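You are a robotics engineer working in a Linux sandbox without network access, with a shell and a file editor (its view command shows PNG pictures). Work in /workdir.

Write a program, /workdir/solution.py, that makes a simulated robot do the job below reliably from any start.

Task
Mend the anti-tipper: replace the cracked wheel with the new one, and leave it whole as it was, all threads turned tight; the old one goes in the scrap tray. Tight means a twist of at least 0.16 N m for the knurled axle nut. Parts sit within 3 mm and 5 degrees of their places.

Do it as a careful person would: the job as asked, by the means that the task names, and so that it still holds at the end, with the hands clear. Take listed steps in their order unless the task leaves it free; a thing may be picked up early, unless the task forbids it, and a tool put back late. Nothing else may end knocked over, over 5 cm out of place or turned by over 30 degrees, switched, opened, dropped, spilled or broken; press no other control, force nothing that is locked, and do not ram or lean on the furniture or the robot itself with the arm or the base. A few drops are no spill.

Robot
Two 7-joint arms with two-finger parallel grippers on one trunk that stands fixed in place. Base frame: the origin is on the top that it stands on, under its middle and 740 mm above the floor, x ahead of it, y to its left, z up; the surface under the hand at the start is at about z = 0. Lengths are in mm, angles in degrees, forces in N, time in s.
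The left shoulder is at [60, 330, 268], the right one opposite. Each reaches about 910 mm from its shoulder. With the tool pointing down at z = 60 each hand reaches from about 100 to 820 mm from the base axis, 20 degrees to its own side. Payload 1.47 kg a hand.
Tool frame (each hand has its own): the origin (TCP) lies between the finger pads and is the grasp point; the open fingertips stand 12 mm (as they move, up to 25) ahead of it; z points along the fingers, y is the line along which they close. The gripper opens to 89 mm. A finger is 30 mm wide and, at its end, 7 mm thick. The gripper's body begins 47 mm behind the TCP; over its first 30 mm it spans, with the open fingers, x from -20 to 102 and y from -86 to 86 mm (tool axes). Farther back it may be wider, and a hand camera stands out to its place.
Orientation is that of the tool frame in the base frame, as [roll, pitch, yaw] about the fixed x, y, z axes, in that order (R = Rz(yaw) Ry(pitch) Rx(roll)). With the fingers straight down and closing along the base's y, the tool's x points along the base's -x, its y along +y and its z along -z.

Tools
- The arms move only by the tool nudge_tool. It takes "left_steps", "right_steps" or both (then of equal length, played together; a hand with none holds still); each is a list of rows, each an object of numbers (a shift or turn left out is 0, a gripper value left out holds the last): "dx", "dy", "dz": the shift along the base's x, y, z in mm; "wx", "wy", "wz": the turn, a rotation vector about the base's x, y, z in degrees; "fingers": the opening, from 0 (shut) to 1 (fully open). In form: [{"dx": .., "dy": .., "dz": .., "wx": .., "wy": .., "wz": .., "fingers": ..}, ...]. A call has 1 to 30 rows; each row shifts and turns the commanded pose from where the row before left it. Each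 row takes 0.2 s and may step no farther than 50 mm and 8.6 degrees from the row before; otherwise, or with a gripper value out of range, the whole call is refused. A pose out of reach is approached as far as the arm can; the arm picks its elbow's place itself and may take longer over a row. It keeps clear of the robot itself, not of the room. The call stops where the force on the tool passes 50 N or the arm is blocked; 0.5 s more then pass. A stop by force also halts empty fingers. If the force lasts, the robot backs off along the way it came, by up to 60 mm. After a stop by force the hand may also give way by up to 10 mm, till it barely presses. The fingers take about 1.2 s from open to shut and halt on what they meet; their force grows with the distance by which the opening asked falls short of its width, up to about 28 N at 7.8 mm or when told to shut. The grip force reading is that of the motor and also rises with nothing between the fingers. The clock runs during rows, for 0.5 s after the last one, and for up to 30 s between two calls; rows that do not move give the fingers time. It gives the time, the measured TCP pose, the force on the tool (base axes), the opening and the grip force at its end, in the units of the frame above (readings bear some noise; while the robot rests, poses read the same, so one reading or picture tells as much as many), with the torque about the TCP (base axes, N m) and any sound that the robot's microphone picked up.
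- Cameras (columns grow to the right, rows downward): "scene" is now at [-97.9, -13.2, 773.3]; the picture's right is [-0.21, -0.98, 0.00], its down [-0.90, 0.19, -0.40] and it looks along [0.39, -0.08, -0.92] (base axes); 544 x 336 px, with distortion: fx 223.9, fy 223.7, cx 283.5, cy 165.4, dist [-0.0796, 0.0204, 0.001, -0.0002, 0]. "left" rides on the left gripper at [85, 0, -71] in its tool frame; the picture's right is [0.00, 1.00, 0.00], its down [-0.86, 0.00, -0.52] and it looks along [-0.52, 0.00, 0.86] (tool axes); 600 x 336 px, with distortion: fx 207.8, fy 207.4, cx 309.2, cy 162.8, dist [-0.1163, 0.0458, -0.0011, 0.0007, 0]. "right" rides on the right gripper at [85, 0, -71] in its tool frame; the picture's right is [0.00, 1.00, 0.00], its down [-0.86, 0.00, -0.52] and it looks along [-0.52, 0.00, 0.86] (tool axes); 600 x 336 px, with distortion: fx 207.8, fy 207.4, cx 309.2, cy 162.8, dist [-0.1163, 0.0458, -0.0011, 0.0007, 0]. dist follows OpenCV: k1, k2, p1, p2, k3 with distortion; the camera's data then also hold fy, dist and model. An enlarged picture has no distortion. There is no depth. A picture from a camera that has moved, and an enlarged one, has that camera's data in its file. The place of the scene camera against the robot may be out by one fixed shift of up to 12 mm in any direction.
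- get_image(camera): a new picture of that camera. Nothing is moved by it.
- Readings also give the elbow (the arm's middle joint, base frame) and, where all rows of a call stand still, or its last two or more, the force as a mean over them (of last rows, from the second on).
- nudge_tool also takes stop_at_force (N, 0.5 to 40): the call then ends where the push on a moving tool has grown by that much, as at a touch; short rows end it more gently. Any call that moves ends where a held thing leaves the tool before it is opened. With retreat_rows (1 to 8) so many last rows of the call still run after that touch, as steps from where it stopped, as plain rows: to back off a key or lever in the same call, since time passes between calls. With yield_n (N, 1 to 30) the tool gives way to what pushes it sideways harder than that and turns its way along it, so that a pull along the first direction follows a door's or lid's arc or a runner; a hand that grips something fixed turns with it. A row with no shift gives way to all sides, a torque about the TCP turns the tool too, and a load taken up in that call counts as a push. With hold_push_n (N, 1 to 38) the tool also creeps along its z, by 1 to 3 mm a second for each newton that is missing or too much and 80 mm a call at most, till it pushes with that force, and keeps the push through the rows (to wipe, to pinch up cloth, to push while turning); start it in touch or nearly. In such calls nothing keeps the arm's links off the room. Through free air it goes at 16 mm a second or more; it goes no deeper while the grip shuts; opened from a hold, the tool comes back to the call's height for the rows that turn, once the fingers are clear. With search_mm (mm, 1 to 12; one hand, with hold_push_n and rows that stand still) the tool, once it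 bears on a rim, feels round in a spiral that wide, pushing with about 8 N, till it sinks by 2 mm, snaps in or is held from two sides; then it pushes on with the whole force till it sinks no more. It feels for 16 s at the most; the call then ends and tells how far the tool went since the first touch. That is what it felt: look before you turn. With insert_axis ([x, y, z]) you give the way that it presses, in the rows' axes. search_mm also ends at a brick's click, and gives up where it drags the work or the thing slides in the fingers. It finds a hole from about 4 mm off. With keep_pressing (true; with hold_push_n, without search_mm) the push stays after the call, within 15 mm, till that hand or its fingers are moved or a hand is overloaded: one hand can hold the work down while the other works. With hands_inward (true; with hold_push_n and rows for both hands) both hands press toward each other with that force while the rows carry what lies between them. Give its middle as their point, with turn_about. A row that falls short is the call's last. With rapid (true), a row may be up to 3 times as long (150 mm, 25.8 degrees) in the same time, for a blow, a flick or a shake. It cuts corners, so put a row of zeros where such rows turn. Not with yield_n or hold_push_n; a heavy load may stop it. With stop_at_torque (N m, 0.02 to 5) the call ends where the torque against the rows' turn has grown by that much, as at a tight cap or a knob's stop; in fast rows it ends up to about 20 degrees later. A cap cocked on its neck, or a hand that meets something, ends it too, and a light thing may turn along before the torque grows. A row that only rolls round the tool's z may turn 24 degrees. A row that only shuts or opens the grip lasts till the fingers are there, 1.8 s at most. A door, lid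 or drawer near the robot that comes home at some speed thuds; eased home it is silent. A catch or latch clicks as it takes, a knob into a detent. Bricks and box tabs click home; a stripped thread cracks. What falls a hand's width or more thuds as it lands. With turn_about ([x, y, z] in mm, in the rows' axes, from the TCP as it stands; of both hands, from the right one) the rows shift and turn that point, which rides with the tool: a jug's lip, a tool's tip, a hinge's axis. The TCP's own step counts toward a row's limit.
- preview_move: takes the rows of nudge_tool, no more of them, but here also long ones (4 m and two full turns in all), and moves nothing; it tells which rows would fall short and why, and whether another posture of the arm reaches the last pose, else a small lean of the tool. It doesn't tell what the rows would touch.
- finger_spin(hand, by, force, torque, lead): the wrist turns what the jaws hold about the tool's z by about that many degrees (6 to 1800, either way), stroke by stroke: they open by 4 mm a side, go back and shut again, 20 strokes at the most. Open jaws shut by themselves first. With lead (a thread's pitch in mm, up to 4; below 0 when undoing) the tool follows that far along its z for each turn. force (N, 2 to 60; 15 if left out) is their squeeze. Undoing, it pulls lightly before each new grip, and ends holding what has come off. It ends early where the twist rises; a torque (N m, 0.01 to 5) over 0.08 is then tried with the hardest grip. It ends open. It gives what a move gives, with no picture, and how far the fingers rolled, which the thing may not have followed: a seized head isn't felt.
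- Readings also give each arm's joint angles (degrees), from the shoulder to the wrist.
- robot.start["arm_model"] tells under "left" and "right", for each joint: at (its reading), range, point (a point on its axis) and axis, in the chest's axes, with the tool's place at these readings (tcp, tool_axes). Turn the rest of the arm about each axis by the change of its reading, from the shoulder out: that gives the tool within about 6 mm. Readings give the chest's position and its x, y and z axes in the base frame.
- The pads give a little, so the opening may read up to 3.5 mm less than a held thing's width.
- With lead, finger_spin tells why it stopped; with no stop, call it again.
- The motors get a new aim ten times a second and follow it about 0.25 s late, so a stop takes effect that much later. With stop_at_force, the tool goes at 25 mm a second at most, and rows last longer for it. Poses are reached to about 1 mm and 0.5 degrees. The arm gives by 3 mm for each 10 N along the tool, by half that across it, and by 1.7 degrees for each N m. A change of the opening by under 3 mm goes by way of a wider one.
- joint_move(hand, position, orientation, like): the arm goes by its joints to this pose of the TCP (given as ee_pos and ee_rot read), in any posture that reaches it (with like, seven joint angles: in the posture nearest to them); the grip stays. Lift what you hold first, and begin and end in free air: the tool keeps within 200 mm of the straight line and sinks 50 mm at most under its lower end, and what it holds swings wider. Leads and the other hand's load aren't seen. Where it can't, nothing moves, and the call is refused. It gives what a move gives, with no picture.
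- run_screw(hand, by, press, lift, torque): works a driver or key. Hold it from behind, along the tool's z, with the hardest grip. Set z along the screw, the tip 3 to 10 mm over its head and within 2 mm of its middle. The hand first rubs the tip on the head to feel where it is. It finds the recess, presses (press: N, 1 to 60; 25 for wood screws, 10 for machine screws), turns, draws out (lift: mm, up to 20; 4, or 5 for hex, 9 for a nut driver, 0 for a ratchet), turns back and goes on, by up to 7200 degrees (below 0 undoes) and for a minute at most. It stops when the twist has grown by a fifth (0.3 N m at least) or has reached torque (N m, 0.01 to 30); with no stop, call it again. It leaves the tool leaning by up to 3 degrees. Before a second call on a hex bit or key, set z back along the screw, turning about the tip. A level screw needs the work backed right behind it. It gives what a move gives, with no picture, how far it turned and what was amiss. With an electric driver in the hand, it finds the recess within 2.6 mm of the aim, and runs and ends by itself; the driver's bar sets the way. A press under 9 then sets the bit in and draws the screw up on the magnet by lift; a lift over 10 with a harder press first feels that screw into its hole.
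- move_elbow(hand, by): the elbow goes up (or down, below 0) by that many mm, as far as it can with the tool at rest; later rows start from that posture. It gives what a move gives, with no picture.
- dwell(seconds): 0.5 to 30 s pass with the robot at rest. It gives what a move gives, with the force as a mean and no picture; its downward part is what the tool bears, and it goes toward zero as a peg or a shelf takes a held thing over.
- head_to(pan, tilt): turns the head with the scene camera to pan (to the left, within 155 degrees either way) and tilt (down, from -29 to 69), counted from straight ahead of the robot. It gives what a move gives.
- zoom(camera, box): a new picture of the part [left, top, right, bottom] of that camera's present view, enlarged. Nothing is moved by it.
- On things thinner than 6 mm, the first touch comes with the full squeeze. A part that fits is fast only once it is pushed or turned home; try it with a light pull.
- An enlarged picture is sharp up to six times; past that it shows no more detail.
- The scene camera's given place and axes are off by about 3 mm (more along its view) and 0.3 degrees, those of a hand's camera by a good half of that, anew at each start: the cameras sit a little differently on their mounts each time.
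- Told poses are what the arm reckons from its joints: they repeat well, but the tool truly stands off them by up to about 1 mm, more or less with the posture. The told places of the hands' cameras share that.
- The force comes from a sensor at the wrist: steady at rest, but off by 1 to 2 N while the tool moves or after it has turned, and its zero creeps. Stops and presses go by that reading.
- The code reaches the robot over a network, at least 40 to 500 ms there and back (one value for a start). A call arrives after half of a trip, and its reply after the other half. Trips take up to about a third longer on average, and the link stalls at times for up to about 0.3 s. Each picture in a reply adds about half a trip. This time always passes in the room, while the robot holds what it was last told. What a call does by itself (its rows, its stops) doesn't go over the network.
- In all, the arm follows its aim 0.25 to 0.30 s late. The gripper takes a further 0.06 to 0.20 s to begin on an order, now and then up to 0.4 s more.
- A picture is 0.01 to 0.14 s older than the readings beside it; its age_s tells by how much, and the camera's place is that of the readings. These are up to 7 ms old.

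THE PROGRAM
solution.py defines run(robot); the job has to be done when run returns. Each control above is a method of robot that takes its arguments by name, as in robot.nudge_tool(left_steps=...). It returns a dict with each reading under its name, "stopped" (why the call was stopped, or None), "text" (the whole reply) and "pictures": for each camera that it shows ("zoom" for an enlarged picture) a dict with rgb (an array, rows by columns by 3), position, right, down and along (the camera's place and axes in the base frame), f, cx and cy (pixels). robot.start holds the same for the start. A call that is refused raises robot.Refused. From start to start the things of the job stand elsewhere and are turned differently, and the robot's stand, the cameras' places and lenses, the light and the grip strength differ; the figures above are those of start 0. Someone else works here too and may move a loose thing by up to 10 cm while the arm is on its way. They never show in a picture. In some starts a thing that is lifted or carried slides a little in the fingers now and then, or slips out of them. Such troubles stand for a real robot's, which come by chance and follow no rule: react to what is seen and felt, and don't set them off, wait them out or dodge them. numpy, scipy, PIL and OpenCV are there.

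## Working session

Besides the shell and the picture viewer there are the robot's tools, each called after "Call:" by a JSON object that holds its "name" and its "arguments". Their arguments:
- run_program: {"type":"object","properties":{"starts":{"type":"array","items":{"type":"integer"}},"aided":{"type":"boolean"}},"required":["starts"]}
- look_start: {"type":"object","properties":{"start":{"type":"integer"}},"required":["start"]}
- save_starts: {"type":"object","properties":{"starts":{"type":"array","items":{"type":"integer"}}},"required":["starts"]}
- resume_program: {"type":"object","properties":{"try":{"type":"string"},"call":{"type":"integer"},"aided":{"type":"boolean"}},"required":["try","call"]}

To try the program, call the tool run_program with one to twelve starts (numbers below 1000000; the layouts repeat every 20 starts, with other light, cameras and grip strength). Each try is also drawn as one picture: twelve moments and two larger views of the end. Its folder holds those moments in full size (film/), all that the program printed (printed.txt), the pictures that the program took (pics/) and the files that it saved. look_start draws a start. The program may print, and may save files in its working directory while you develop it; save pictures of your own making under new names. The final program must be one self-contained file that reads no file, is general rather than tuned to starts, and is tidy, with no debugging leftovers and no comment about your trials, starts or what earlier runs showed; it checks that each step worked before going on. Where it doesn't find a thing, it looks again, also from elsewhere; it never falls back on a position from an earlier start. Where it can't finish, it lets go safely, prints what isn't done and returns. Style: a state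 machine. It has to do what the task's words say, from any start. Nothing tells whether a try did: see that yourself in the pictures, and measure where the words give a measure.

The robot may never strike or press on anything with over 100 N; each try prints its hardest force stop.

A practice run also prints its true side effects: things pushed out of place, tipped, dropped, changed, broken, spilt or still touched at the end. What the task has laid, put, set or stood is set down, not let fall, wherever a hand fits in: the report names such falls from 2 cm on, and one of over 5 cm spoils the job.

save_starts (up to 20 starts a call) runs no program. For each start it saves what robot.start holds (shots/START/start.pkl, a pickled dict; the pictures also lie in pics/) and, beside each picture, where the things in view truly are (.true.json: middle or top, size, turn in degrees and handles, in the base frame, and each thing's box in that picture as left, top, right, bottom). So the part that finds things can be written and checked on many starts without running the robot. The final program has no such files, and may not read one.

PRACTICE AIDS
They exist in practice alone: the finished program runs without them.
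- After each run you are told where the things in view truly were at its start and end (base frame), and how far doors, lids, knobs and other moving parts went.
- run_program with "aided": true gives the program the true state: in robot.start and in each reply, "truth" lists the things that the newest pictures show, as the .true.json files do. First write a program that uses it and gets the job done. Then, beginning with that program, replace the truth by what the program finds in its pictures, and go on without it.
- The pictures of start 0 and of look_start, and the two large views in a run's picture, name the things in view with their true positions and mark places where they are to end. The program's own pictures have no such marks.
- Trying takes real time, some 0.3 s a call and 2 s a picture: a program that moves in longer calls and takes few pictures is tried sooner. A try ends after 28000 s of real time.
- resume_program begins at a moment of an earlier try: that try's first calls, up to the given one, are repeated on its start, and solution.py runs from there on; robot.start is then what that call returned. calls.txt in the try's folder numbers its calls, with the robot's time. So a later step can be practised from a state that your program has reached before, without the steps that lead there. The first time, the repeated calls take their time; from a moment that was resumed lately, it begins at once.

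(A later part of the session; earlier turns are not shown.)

Call:
{"name": "run_program", "arguments": {"starts": [141,142,143,144,145,146,147,148,149,150,151,152]}}

```text
start 141: the program ran to its end; ended at 859 s after 319 calls; force stops 0; side effects: none; picture: runs/055_start141/film.png
truly, at the start (base frame, mm): new wheel middle [76.0, -117.0, 11.0], turned 59.0 degrees; knurled axle nut middle [200.0, -100.0, 74.0], turned -90.0 degrees; axle cap middle [200.0, -100.0, 89.0], turned -90.0 degrees; cracked wheel middle [200.0, -100.0, 55.0], turned -90.0 degrees; scrap tray top [163.0, 34.0, 4.0], turned -8.0 degrees; wheel leaflet middle [506.0, -122.0, 133.0], turned -78.0 degrees; marker pen middle [385.0, -490.0, 9.0], turned -82.0 degrees; masking tape middle [490.0, -440.0, 13.0], turned -90.0 degrees; nail brush middle [380.0, -640.0, 17.0], turned -100.0 degrees; spring clamp middle [502.0, -609.0, 12.0], turned -85.0 degrees; tape measure middle [620.0, -430.0, 33.0], turned -70.0 degrees; safety goggles middle [490.0, 230.0, 37.0], turned -96.0 degrees; oil can middle [600.0, -610.0, 93.0], turned -75.0 degrees; angle bracket middle [385.0, 220.0, 30.0], turned -65.0 degrees; box of wood screws middle [615.0, 220.0, 26.0], turned -85.0 degrees; scrap tray middle [163.0, 34.0, 15.0], turned -8.0 degrees
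truly, at the end (base frame, mm): new wheel middle [200.0, -100.0, 55.0], turned 135.0 degrees; knurled axle nut middle [200.0, -100.0, 74.0], turned 166.0 degrees; axle cap middle [200.0, -100.0, 89.0], turned -91.0 degrees; cracked wheel middle [161.0, 36.0, 15.0], turned -90.0 degrees; scrap tray top [163.0, 34.0, 4.0], turned -8.0 degrees; glue bottle middle [480.0, 400.0, 88.0], turned -80.0 degrees; sanding block middle [380.0, 370.0, 15.0], turned -78.0 degrees; angle bracket middle [385.0, 220.0, 30.0], turned -65.0 degrees; safety goggles middle [490.0, 230.0, 37.0], turned -96.0 degrees; marker pen middle [385.0, -490.0, 9.0], turned -82.0 degrees; masking tape middle [490.0, -440.0, 13.0], turned -90.0 degrees; wheel leaflet middle [506.0, -122.0, 133.0], turned -78.0 degrees; nail brush middle [380.0, -640.0, 17.0], turned -100.0 degrees; duct tape middle [600.0, 380.0, 24.0], turned -90.0 degrees
The nut is tight: 0.36 N m.
The anti-tipper is mended.

start 142: the program ran to its end; ended at 936 s after 338 calls; force stops 0; side effects: none; picture: runs/055_start142/film.png
truly, at the start (base frame, mm): new wheel middle [237.0, -29.0, 11.0], turned -54.0 degrees; knurled axle nut middle [250.0, -100.0, 74.0], turned -90.0 degrees; axle cap middle [250.0, -100.0, 89.0], turned -90.0 degrees; cracked wheel middle [250.0, -100.0, 55.0], turned -90.0 degrees; scrap tray top [147.0, 138.0, 4.0], turned -65.0 degrees; wheel leaflet middle [529.0, -95.0, 133.0], turned -93.0 degrees; marker pen middle [435.0, -490.0, 9.0], turned -82.0 degrees; masking tape middle [540.0, -440.0, 13.0], turned -90.0 degrees; scrap tray middle [147.0, 138.0, 15.0], turned -65.0 degrees; angle bracket middle [435.0, 220.0, 30.0], turned -65.0 degrees; safety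 goggles middle [540.0, 230.0, 37.0], turned -96.0 degrees; tape measure middle [670.0, -430.0, 33.0], turned -70.0 degrees
truly, at the end (base frame, mm): new wheel middle [250.0, -100.0, 55.0], turned -110.0 degrees; knurled axle nut middle [250.0, -100.0, 74.0], turned 90.0 degrees; axle cap middle [250.0, -100.0, 89.0], turned -90.0 degrees; cracked wheel middle [147.0, 138.0, 15.0], turned -90.0 degrees; scrap tray top [147.0, 138.0, 4.0], turned -65.0 degrees; sanding block middle [430.0, 370.0, 15.0], turned -78.0 degrees; glue bottle middle [530.0, 400.0, 88.0], turned -80.0 degrees; angle bracket middle [435.0, 220.0, 30.0], turned -65.0 degrees; marker pen middle [435.0, -490.0, 9.0], turned -82.0 degrees; safety goggles middle [540.0, 230.0, 37.0], turned -96.0 degrees; masking tape middle [540.0, -440.0, 13.0], turned -90.0 degrees; scrap tray middle [147.0, 138.0, 15.0], turned -65.0 degrees; wheel leaflet middle [529.0, -95.0, 133.0], turned -93.0 degrees
The nut is tight: 0.31 N m.
The anti-tipper is mended.

start 143: the program ran to its end; ended at 825 s after 308 calls; force stops 0; side effects: none; picture: runs/055_start143/film.png
truly, at the start (base frame, mm): new wheel middle [128.0, -51.0, 11.0], turned 126.0 degrees; knurled axle nut middle [250.0, -100.0, 74.0], turned -90.0 degrees; axle cap middle [250.0, -100.0, 89.0], turned -90.0 degrees; cracked wheel middle [250.0, -100.0, 55.0], turned -90.0 degrees; scrap tray top [294.0, 137.0, 4.0], turned -95.0 degrees; masking tape middle [540.0, -440.0, 13.0], turned -90.0 degrees; marker pen middle [435.0, -490.0, 9.0], turned -82.0 degrees; wheel leaflet middle [494.0, -125.0, 133.0], turned -91.0 degrees; tape measure middle [670.0, -430.0, 33.0], turned -70.0 degrees; spring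 clamp middle [552.0, -609.0, 12.0], turned -85.0 degrees; nail brush middle [430.0, -640.0, 17.0], turned -100.0 degrees; scrap tray middle [294.0, 137.0, 15.0], turned -95.0 degrees; oil can middle [650.0, -609.0, 93.0], turned -75.0 degrees; angle bracket middle [435.0, 220.0, 30.0], turned -65.0 degrees; safety goggles middle [540.0, 230.0, 37.0], turned -96.0 degrees
truly, at the end (base frame, mm): new wheel middle [250.0, -100.0, 55.0], turned 51.0 degrees; knurled axle nut middle [250.0, -100.0, 74.0], turned 129.0 degrees; axle cap middle [250.0, -100.0, 89.0], turned -46.0 degrees; cracked wheel middle [293.0, 137.0, 15.0], turned -105.0 degrees; scrap tray top [294.0, 137.0, 4.0], turned -95.0 degrees; sanding block middle [430.0, 370.0, 15.0], turned -78.0 degrees; glue bottle middle [530.0, 400.0, 88.0], turned -80.0 degrees; angle bracket middle [435.0, 220.0, 30.0], turned -65.0 degrees; marker pen middle [435.0, -490.0, 9.0], turned -82.0 degrees; safety goggles middle [540.0, 230.0, 37.0], turned -96.0 degrees; wheel leaflet middle [494.0, -125.0, 133.0], turned -91.0 degrees; scrap tray middle [294.0, 137.0, 15.0], turned -95.0 degrees; masking tape middle [540.0, -440.0, 13.0], turned -90.0 degrees
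The nut is tight: 0.42 N m.
The anti-tipper is mended.

start 144: the program ran to its end; ended at 984 s after 340 calls; force stops 0; side effects: none; picture: runs/055_start144/film.png
truly, at the start (base frame, mm): new wheel middle [79.0, 227.0, 11.0], turned 95.0 degrees; knurled axle nut middle [150.0, 50.0, 74.0], turned -90.0 degrees; axle cap middle [150.0, 50.0, 89.0], turned -90.0 degrees; cracked wheel middle [150.0, 50.0, 55.0], turned -90.0 degrees; scrap tray top [219.0, 83.0, 4.0], turned 109.0 degrees; wheel leaflet middle [445.0, 5.0, 133.0], turned -92.0 degrees; safety goggles middle [440.0, 380.0, 37.0], turned -96.0 degrees; angle bracket middle [335.0, 370.0, 30.0], turned -65.0 degrees; glue bottle middle [430.0, 550.0, 88.0], turned -80.0 degrees; box of wood screws middle [565.0, 370.0, 26.0], turned -85.0 degrees; sanding block middle [330.0, 520.0, 15.0], turned -78.0 degrees; duct tape middle [550.0, 530.0, 24.0], turned -90.0 degrees; scrap tray middle [219.0, 83.0, 15.0], turned 109.0 degrees; tape measure middle [570.0, -280.0, 33.0], turned -70.0 degrees; masking tape middle [440.0, -290.0, 13.0], turned -90.0 degrees
truly, at the end (base frame, mm): new wheel middle [150.0, 50.0, 55.0], turned 131.0 degrees; knurled axle nut middle [150.0, 50.0, 74.0], turned -76.0 degrees; axle cap middle [150.0, 50.0, 89.0], turned -44.0 degrees; cracked wheel middle [217.0, 83.0, 15.0], turned -105.0 degrees; scrap tray top [219.0, 83.0, 4.0], turned 109.0 degrees; safety goggles middle [440.0, 380.0, 37.0], turned -96.0 degrees; angle bracket middle [335.0, 370.0, 30.0], turned -65.0 degrees; marker pen middle [335.0, -340.0, 9.0], turned -82.0 degrees; nail brush middle [330.0, -490.0, 17.0], turned -100.0 degrees; glue bottle middle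 [430.0, 550.0, 88.0], turned -80.0 degrees; masking tape middle [440.0, -290.0, 13.0], turned -90.0 degrees; sanding block middle [330.0, 520.0, 15.0], turned -78.0 degrees; spring clamp middle [452.0, -459.0, 12.0], turned -85.0 degrees; oil can middle [550.0, -459.0, 93.0], turned -75.0 degrees; tape measure middle [570.0, -280.0, 33.0], turned -70.0 degrees; box of wood screws middle [565.0, 370.0, 26.0], turned -85.0 degrees
The nut is tight: 0.30 N m.
The anti-tipper is mended.

start 145: the program ran to its end; ended at 809 s after 324 calls; force stops 0; side effects: none; picture: runs/055_start145/film.png
truly, at the start (base frame, mm): new wheel middle [249.0, 162.0, 11.0], turned 97.0 degrees; knurled axle nut middle [200.0, 50.0, 74.0], turned -90.0 degrees; axle cap middle [200.0, 50.0, 89.0], turned -90.0 degrees; cracked wheel middle [200.0, 50.0, 55.0], turned -90.0 degrees; scrap tray top [44.0, 179.0, 4.0], turned 19.0 degrees; wheel leaflet middle [453.0, 42.0, 133.0], turned -89.0 degrees; safety goggles middle [490.0, 380.0, 37.0], turned -96.0 degrees; angle bracket middle [385.0, 370.0, 30.0], turned -65.0 degrees; glue bottle middle [480.0, 550.0, 88.0], turned -80.0 degrees; sanding block middle [380.0, 520.0, 15.0], turned -78.0 degrees; box of wood screws middle [615.0, 370.0, 26.0], turned -85.0 degrees; duct tape middle [600.0, 530.0, 24.0], turned -90.0 degrees; masking tape middle [490.0, -290.0, 13.0], turned -90.0 degrees; marker pen middle [385.0, -340.0, 9.0], turned -82.0 degrees; tape measure middle [620.0, -280.0, 33.0], turned -70.0 degrees
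truly, at the end (base frame, mm): new wheel middle [200.0, 50.0, 55.0], turned 81.0 degrees; knurled axle nut middle [200.0, 50.0, 74.0], turned 90.0 degrees; axle cap middle [200.0, 50.0, 89.0], turned -90.0 degrees; cracked wheel middle [35.0, 190.0, 15.0], turned 166.0 degrees; scrap tray top [44.0, 179.0, 4.0], turned 19.0 degrees; angle bracket middle [385.0, 370.0, 30.0], turned -65.0 degrees; marker pen middle [385.0, -340.0, 9.0], turned -82.0 degrees; safety goggles middle [490.0, 380.0, 37.0], turned -96.0 degrees; nail brush middle [380.0, -490.0, 17.0], turned -100.0 degrees; sanding block middle [380.0, 520.0, 15.0], turned -78.0 degrees; glue bottle middle [480.0, 550.0, 88.0], turned -80.0 degrees; masking tape middle [490.0, -290.0, 13.0], turned -90.0 degrees; spring clamp middle [502.0, -459.0, 12.0], turned -85.0 degrees; wheel leaflet middle [453.0, 42.0, 133.0], turned -89.0 degrees; oil can middle [600.0, -459.0, 93.0], turned -75.0 degrees
The nut is tight: 0.33 N m.
The anti-tipper is mended.

start 146: the program ran to its end; ended at 904 s after 376 calls; force stops 0; side effects: none; picture: runs/055_start146/film.png
truly, at the start (base frame, mm): new wheel middle [158.0, 3.0, 11.0], turned -43.0 degrees; knurled axle nut middle [250.0, -50.0, 74.0], turned -90.0 degrees; axle cap middle [250.0, -50.0, 89.0], turned -90.0 degrees; cracked wheel middle [250.0, -50.0, 55.0], turned -90.0 degrees; scrap tray top [276.0, 232.0, 4.0], turned -78.0 degrees; wheel leaflet middle [482.0, -70.0, 133.0], turned -88.0 degrees; masking tape middle [540.0, -390.0, 13.0], turned -90.0 degrees; marker pen middle [435.0, -440.0, 9.0], turned -82.0 degrees; scrap tray middle [276.0, 232.0, 15.0], turned -78.0 degrees; angle bracket middle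 [435.0, 270.0, 30.0], turned -65.0 degrees; safety goggles middle [540.0, 280.0, 37.0], turned -96.0 degrees; tape measure middle [670.0, -380.0, 33.0], turned -70.0 degrees; sanding block middle [430.0, 420.0, 15.0], turned -78.0 degrees; glue bottle middle [530.0, 450.0, 88.0], turned -80.0 degrees
truly, at the end (base frame, mm): new wheel middle [250.0, -50.0, 55.0], turned -120.0 degrees; knurled axle nut middle [250.0, -50.0, 74.0], turned 150.0 degrees; axle cap middle [250.0, -50.0, 89.0], turned -60.0 degrees; cracked wheel middle [278.0, 233.0, 15.0], turned -90.0 degrees; scrap tray top [276.0, 233.0, 4.0], turned -78.0 degrees; sanding block middle [430.0, 420.0, 15.0], turned -78.0 degrees; scrap tray middle [276.0, 233.0, 15.0], turned -78.0 degrees; angle bracket middle [435.0, 270.0, 30.0], turned -65.0 degrees; marker pen middle [435.0, -440.0, 9.0], turned -82.0 degrees; glue bottle middle [530.0, 450.0, 88.0], turned -80.0 degrees; safety goggles middle [540.0, 280.0, 37.0], turned -96.0 degrees; masking tape middle [540.0, -390.0, 13.0], turned -90.0 degrees; nail brush middle [430.0, -590.0, 17.0], turned -100.0 degrees; wheel leaflet middle [482.0, -70.0, 133.0], turned -88.0 degrees
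While trying to put on the new wheel: the new wheel has left the fingers.
While trying to put on the nut: the axle nut has left the fingers.
The nut is tight: 0.38 N m.
The anti-tipper is mended.

start 147: the program ran to its end; ended at 843 s after 304 calls; force stops 0; side effects: none; picture: runs/055_start147/film.png
truly, at the start (base frame, mm): new wheel middle [298.0, -177.0, 11.0], turned -142.0 degrees; knurled axle nut middle [200.0, -100.0, 74.0], turned -90.0 degrees; axle cap middle [200.0, -100.0, 89.0], turned -90.0 degrees; cracked wheel middle [200.0, -100.0, 55.0], turned -90.0 degrees; scrap tray top [169.0, 59.0, 4.0], turned -73.0 degrees; wheel leaflet middle [480.0, -140.0, 133.0], turned -92.0 degrees; marker pen middle [385.0, -490.0, 9.0], turned -82.0 degrees; masking tape middle [490.0, -440.0, 13.0], turned -90.0 degrees; tape measure middle [620.0, -430.0, 33.0], turned -70.0 degrees; nail brush middle [380.0, -640.0, 17.0], turned -100.0 degrees; spring clamp middle [502.0, -609.0, 12.0], turned -85.0 degrees; safety goggles middle [490.0, 230.0, 37.0], turned -96.0 degrees; oil can middle [600.0, -610.0, 93.0], turned -75.0 degrees; angle bracket middle [385.0, 220.0, 30.0], turned -65.0 degrees; box of wood screws middle [615.0, 220.0, 26.0], turned -85.0 degrees
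truly, at the end (base frame, mm): new wheel middle [200.0, -100.0, 55.0], turned 157.0 degrees; knurled axle nut middle [200.0, -100.0, 74.0], turned 165.0 degrees; axle cap middle [200.0, -100.0, 89.0], turned -91.0 degrees; cracked wheel middle [168.0, 61.0, 15.0], turned -90.0 degrees; scrap tray top [169.0, 59.0, 4.0], turned -73.0 degrees; glue bottle middle [480.0, 400.0, 88.0], turned -80.0 degrees; sanding block middle [380.0, 370.0, 15.0], turned -78.0 degrees; angle bracket middle [385.0, 220.0, 30.0], turned -65.0 degrees; safety goggles middle [490.0, 230.0, 37.0], turned -96.0 degrees; marker pen middle [385.0, -490.0, 9.0], turned -82.0 degrees; wheel leaflet middle [480.0, -140.0, 133.0], turned -92.0 degrees; masking tape middle [490.0, -440.0, 13.0], turned -90.0 degrees; nail brush middle [380.0, -640.0, 17.0], turned -100.0 degrees; duct tape middle [600.0, 380.0, 24.0], turned -90.0 degrees
The nut is tight: 0.36 N m.
The anti-tipper is mended.

start 148: the program ran to its end; ended at 851 s after 288 calls; force stops 0; side effects: none; picture: runs/055_start148/film.png
truly, at the start (base frame, mm): new wheel middle [180.0, -31.0, 11.0], turned -61.0 degrees; knurled axle nut middle [250.0, 0.0, 74.0], turned -90.0 degrees; axle cap middle [250.0, 0.0, 89.0], turned -90.0 degrees; cracked wheel middle [250.0, 0.0, 55.0], turned -90.0 degrees; scrap tray top [272.0, 276.0, 4.0], turned -79.0 degrees; safety goggles middle [540.0, 330.0, 37.0], turned -96.0 degrees; angle bracket middle [435.0, 320.0, 30.0], turned -65.0 degrees; wheel leaflet middle [583.0, -51.0, 133.0], turned -94.0 degrees; scrap tray middle [272.0, 276.0, 15.0], turned -79.0 degrees; sanding block middle [430.0, 470.0, 15.0], turned -78.0 degrees; glue bottle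 middle [530.0, 500.0, 88.0], turned -80.0 degrees; box of wood screws middle [665.0, 320.0, 26.0], turned -85.0 degrees; masking tape middle [540.0, -340.0, 13.0], turned -90.0 degrees; marker pen middle [435.0, -390.0, 9.0], turned -82.0 degrees
truly, at the end (base frame, mm): new wheel middle [250.0, 0.0, 55.0], turned -120.0 degrees; knurled axle nut middle [250.0, 0.0, 74.0], turned 174.0 degrees; axle cap middle [250.0, 0.0, 89.0], turned -88.0 degrees; cracked wheel middle [272.0, 277.0, 15.0], turned -108.0 degrees; scrap tray top [272.0, 276.0, 4.0], turned -79.0 degrees; scrap tray middle [272.0, 276.0, 15.0], turned -79.0 degrees; angle bracket middle [435.0, 320.0, 30.0], turned -65.0 degrees; marker pen middle [435.0, -390.0, 9.0], turned -82.0 degrees; sanding block middle [430.0, 470.0, 15.0], turned -78.0 degrees; safety goggles middle [540.0, 330.0, 37.0], turned -96.0 degrees; glue bottle middle [530.0, 500.0, 88.0], turned -80.0 degrees; nail brush middle [430.0, -540.0, 17.0], turned -100.0 degrees; masking tape middle [540.0, -340.0, 13.0], turned -90.0 degrees; spring clamp middle [552.0, -509.0, 12.0], turned -85.0 degrees
The nut is tight: 0.33 N m.
The anti-tipper is mended.

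start 149: the program ran to its end; ended at 872 s after 326 calls; force stops 0; side effects: none; picture: runs/055_start149/film.png
truly, at the start (base frame, mm): new wheel middle [247.0, 115.0, 11.0], turned 51.0 degrees; knurled axle nut middle [200.0, 50.0, 74.0], turned -90.0 degrees; axle cap middle [200.0, 50.0, 89.0], turned -90.0 degrees; cracked wheel middle [200.0, 50.0, 55.0], turned -90.0 degrees; scrap tray top [32.0, 146.0, 4.0], turned 87.0 degrees; safety goggles middle [490.0, 380.0, 37.0], turned -96.0 degrees; wheel leaflet middle [540.0, -1.0, 133.0], turned -94.0 degrees; angle bracket middle [385.0, 370.0, 30.0], turned -65.0 degrees; box of wood screws middle [615.0, 370.0, 26.0], turned -85.0 degrees; glue bottle middle [480.0, 550.0, 88.0], turned -80.0 degrees; sanding block middle [380.0, 520.0, 15.0], turned -78.0 degrees; duct tape middle [600.0, 530.0, 24.0], turned -90.0 degrees; masking tape middle [490.0, -290.0, 13.0], turned -90.0 degrees; tape measure middle [620.0, -280.0, 33.0], turned -70.0 degrees; marker pen middle [385.0, -340.0, 9.0], turned -82.0 degrees
truly, at the end (base frame, mm): new wheel middle [200.0, 50.0, 55.0], turned -9.0 degrees; knurled axle nut middle [200.0, 50.0, 74.0], turned 0.0 degrees; axle cap middle [200.0, 50.0, 89.0], turned -75.0 degrees; cracked wheel middle [31.0, 128.0, 15.0], turned -105.0 degrees; scrap tray top [32.0, 146.0, 4.0], turned 87.0 degrees; angle bracket middle [385.0, 370.0, 30.0], turned -65.0 degrees; safety goggles middle [490.0, 380.0, 37.0], turned -96.0 degrees; marker pen middle [385.0, -340.0, 9.0], turned -82.0 degrees; nail brush middle [380.0, -490.0, 17.0], turned -100.0 degrees; sanding block middle [380.0, 520.0, 15.0], turned -78.0 degrees; glue bottle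 middle [480.0, 550.0, 88.0], turned -80.0 degrees; masking tape middle [490.0, -290.0, 13.0], turned -90.0 degrees; spring clamp middle [502.0, -459.0, 12.0], turned -85.0 degrees; oil can middle [600.0, -460.0, 93.0], turned -75.0 degrees
The nut is tight: 0.38 N m.
The anti-tipper is mended.

start 150: the program ran to its end; ended at 1028 s after 430 calls; force stops 0; side effects: none; picture: runs/055_start150/film.png
truly, at the start (base frame, mm): new wheel middle [119.0, 0.0, 11.0], turned 27.0 degrees; knurled axle nut middle [150.0, -100.0, 74.0], turned -90.0 degrees; axle cap middle [150.0, -100.0, 89.0], turned -90.0 degrees; cracked wheel middle [150.0, -100.0, 55.0], turned -90.0 degrees; scrap tray top [85.0, 162.0, 4.0], turned -109.0 degrees; wheel leaflet middle [436.0, -152.0, 133.0], turned -87.0 degrees; masking tape middle [440.0, -440.0, 13.0], turned -90.0 degrees; safety goggles middle [440.0, 230.0, 37.0], turned -96.0 degrees; marker pen middle [335.0, -490.0, 9.0], turned -82.0 degrees; tape measure middle [570.0, -430.0, 33.0], turned -70.0 degrees; oil can middle [550.0, -609.0, 93.0], turned -75.0 degrees; spring clamp middle [452.0, -609.0, 12.0], turned -85.0 degrees; box of wood screws middle [565.0, 220.0, 26.0], turned -85.0 degrees; nail brush middle [330.0, -640.0, 17.0], turned -100.0 degrees; angle bracket middle [335.0, 220.0, 30.0], turned -65.0 degrees
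truly, at the end (base frame, mm): new wheel middle [150.0, -100.0, 55.0], turned 102.0 degrees; knurled axle nut middle [150.0, -100.0, 74.0], turned 75.0 degrees; axle cap middle [150.0, -100.0, 89.0], turned -1.0 degrees; cracked wheel middle [87.0, 162.0, 15.0], turned -120.0 degrees; scrap tray top [85.0, 162.0, 4.0], turned -109.0 degrees; glue bottle middle [430.0, 400.0, 88.0], turned -80.0 degrees; sanding block middle [330.0, 370.0, 15.0], turned -78.0 degrees; safety goggles middle [440.0, 230.0, 37.0], turned -96.0 degrees; angle bracket middle [335.0, 220.0, 30.0], turned -65.0 degrees; wheel leaflet middle [436.0, -152.0, 133.0], turned -87.0 degrees; marker pen middle [335.0, -490.0, 9.0], turned -82.0 degrees; masking tape middle [440.0, -440.0, 13.0], turned -90.0 degrees; duct tape middle [550.0, 380.0, 24.0], turned -90.0 degrees; tape measure middle [570.0, -430.0, 33.0], turned -70.0 degrees; nail brush middle [330.0, -640.0, 17.0], turned -100.0 degrees; spring clamp middle [452.0, -609.0, 12.0], turned -85.0 degrees
While trying to put on the nut: the axle nut has left the fingers.
The nut is tight: 0.37 N m.
While trying to put on the cap: the axle cap has left the fingers.
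The anti-tipper is mended.

start 151: the program ran to its end; ended at 826 s after 302 calls; force stops 0; side effects: none; picture: runs/055_start151/film.png
truly, at the start (base frame, mm): new wheel middle [245.0, -29.0, 11.0], turned 65.0 degrees; knurled axle nut middle [200.0, 0.0, 74.0], turned -90.0 degrees; axle cap middle [200.0, 0.0, 89.0], turned -90.0 degrees; cracked wheel middle [200.0, 0.0, 55.0], turned -90.0 degrees; scrap tray top [214.0, 253.0, 4.0], turned -96.0 degrees; wheel leaflet middle [457.0, -27.0, 133.0], turned -76.0 degrees; masking tape middle [490.0, -340.0, 13.0], turned -90.0 degrees; marker pen middle [385.0, -390.0, 9.0], turned -82.0 degrees; tape measure middle [620.0, -330.0, 33.0], turned -70.0 degrees; safety goggles middle [490.0, 330.0, 37.0], turned -96.0 degrees; angle bracket middle [385.0, 320.0, 30.0], turned -65.0 degrees; scrap tray middle [214.0, 253.0, 15.0], turned -96.0 degrees; spring clamp middle [502.0, -509.0, 12.0], turned -85.0 degrees; nail brush middle [380.0, -540.0, 17.0], turned -100.0 degrees
truly, at the end (base frame, mm): new wheel middle [200.0, 0.0, 55.0], turned 80.0 degrees; knurled axle nut middle [200.0, 0.0, 74.0], turned 91.0 degrees; axle cap middle [200.0, 0.0, 89.0], turned -28.0 degrees; cracked wheel middle [214.0, 255.0, 15.0], turned -90.0 degrees; scrap tray top [214.0, 254.0, 4.0], turned -96.0 degrees; angle bracket middle [385.0, 320.0, 30.0], turned -65.0 degrees; safety goggles middle [490.0, 330.0, 37.0], turned -96.0 degrees; marker pen middle [385.0, -390.0, 9.0], turned -82.0 degrees; sanding block middle [380.0, 470.0, 15.0], turned -78.0 degrees; glue bottle middle [480.0, 500.0, 88.0], turned -80.0 degrees; scrap tray middle [214.0, 254.0, 15.0], turned -96.0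 degrees; nail brush middle [380.0, -540.0, 17.0], turned -100.0 degrees; masking tape middle [490.0, -340.0, 13.0], turned -90.0 degrees; spring clamp middle [502.0, -509.0, 12.0], turned -85.0 degrees
The nut is tight: 0.33 N m.
The anti-tipper is mended.

start 152: the program ran to its end; ended at 872 s after 341 calls; force stops 0; side effects: none; picture: runs/055_start152/film.png
truly, at the start (base frame, mm): new wheel middle [123.0, -52.0, 11.0], turned 104.0 degrees; knurled axle nut middle [200.0, 50.0, 74.0], turned -90.0 degrees; axle cap middle [200.0, 50.0, 89.0], turned -90.0 degrees; cracked wheel middle [200.0, 50.0, 55.0], turned -90.0 degrees; scrap tray top [239.0, 142.0, 4.0], turned 50.0 degrees; wheel leaflet middle [508.0, 26.0, 133.0], turned -96.0 degrees; safety goggles middle [490.0, 380.0, 37.0], turned -96.0 degrees; angle bracket middle [385.0, 370.0, 30.0], turned -65.0 degrees; scrap tray middle [239.0, 142.0, 15.0], turned 50.0 degrees; masking tape middle [490.0, -290.0, 13.0], turned -90.0 degrees; box of wood screws middle [615.0, 370.0, 26.0], turned -85.0 degrees; marker pen middle [385.0, -340.0, 9.0], turned -82.0 degrees; tape measure middle [620.0, -280.0, 33.0], turned -70.0 degrees; glue bottle middle [480.0, 550.0, 88.0], turned -80.0 degrees; sanding block middle [380.0, 520.0, 15.0], turned -78.0 degrees
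truly, at the end (base frame, mm): new wheel middle [200.0, 50.0, 55.0], turned 164.0 degrees; knurled axle nut middle [200.0, 50.0, 74.0], turned 12.0 degrees; axle cap middle [200.0, 50.0, 89.0], turned 165.0 degrees; cracked wheel middle [238.0, 144.0, 15.0], turned -165.0 degrees; scrap tray top [239.0, 142.0, 4.0], turned 50.0 degrees; angle bracket middle [385.0, 370.0, 30.0], turned -65.0 degrees; safety goggles middle [490.0, 380.0, 37.0], turned -96.0 degrees; marker pen middle [385.0, -340.0, 9.0], turned -82.0 degrees; nail brush middle [380.0, -490.0, 17.0], turned -100.0 degrees; sanding block middle [380.0, 520.0, 15.0], turned -78.0 degrees; glue bottle middle [480.0, 550.0, 88.0], turned -80.0 degrees; masking tape middle [490.0, -290.0, 13.0], turned -90.0 degrees; spring clamp middle [502.0, -459.0, 12.0], turned -85.0 degrees; scrap tray middle [239.0, 142.0, 15.0], turned 50.0 degrees; oil can middle [600.0, -459.0, 93.0], turned -75.0 degrees
The nut is tight: 0.37 N m.
The anti-tipper is mended.
```

View /workdir/runs/055_start150/film.png

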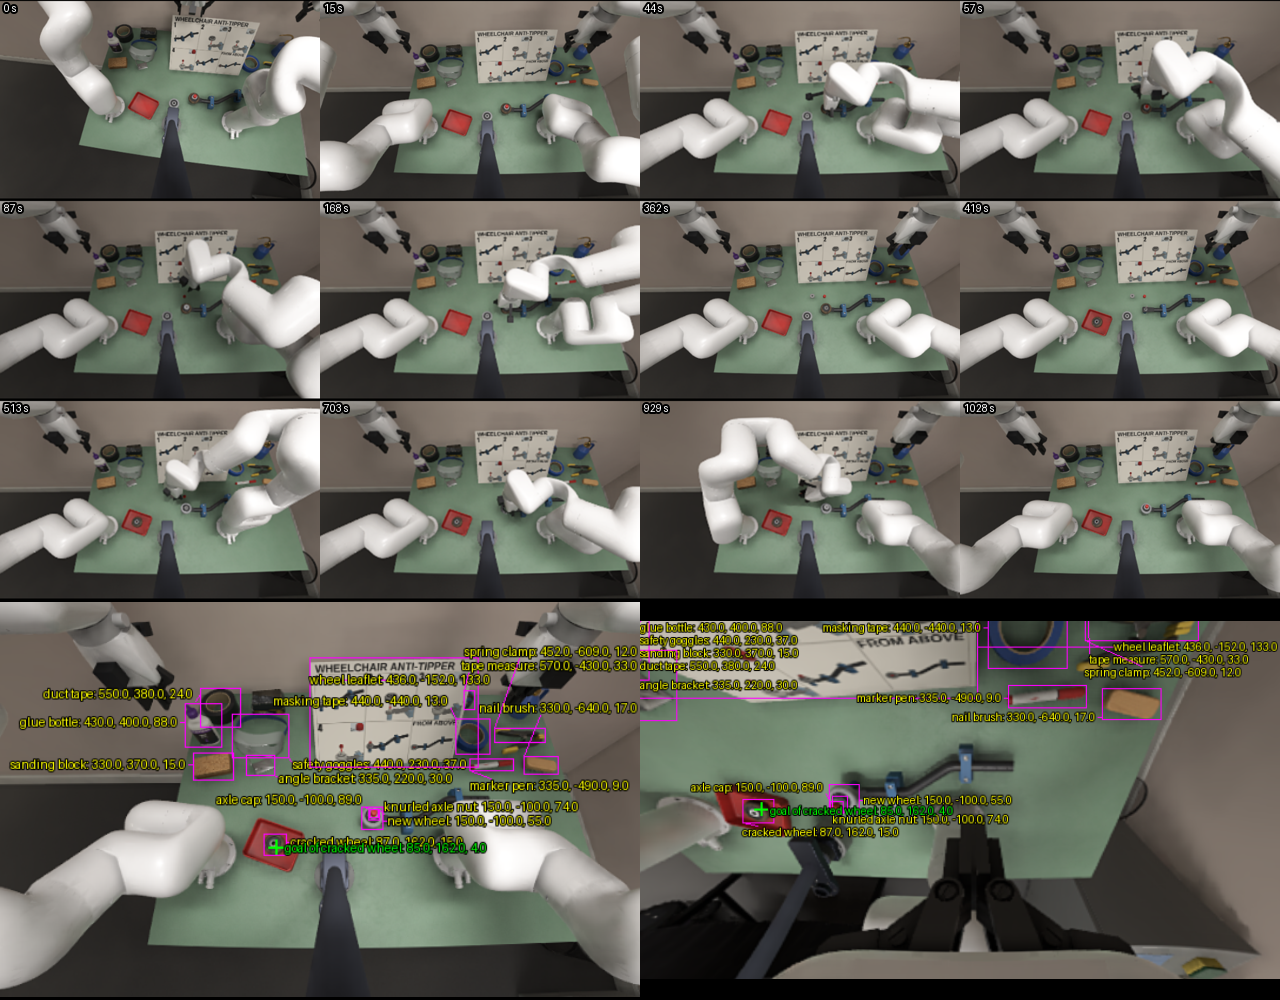

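```bash
cd /workdir && cmp solution.py runs/055_start150/solution.py && echo identical; grep -c -i -E "truth|pickle|_LOG|FORCED" solution.py; awk 'length>120' solution.py | wc -l
```

```text
identical
0
0
```

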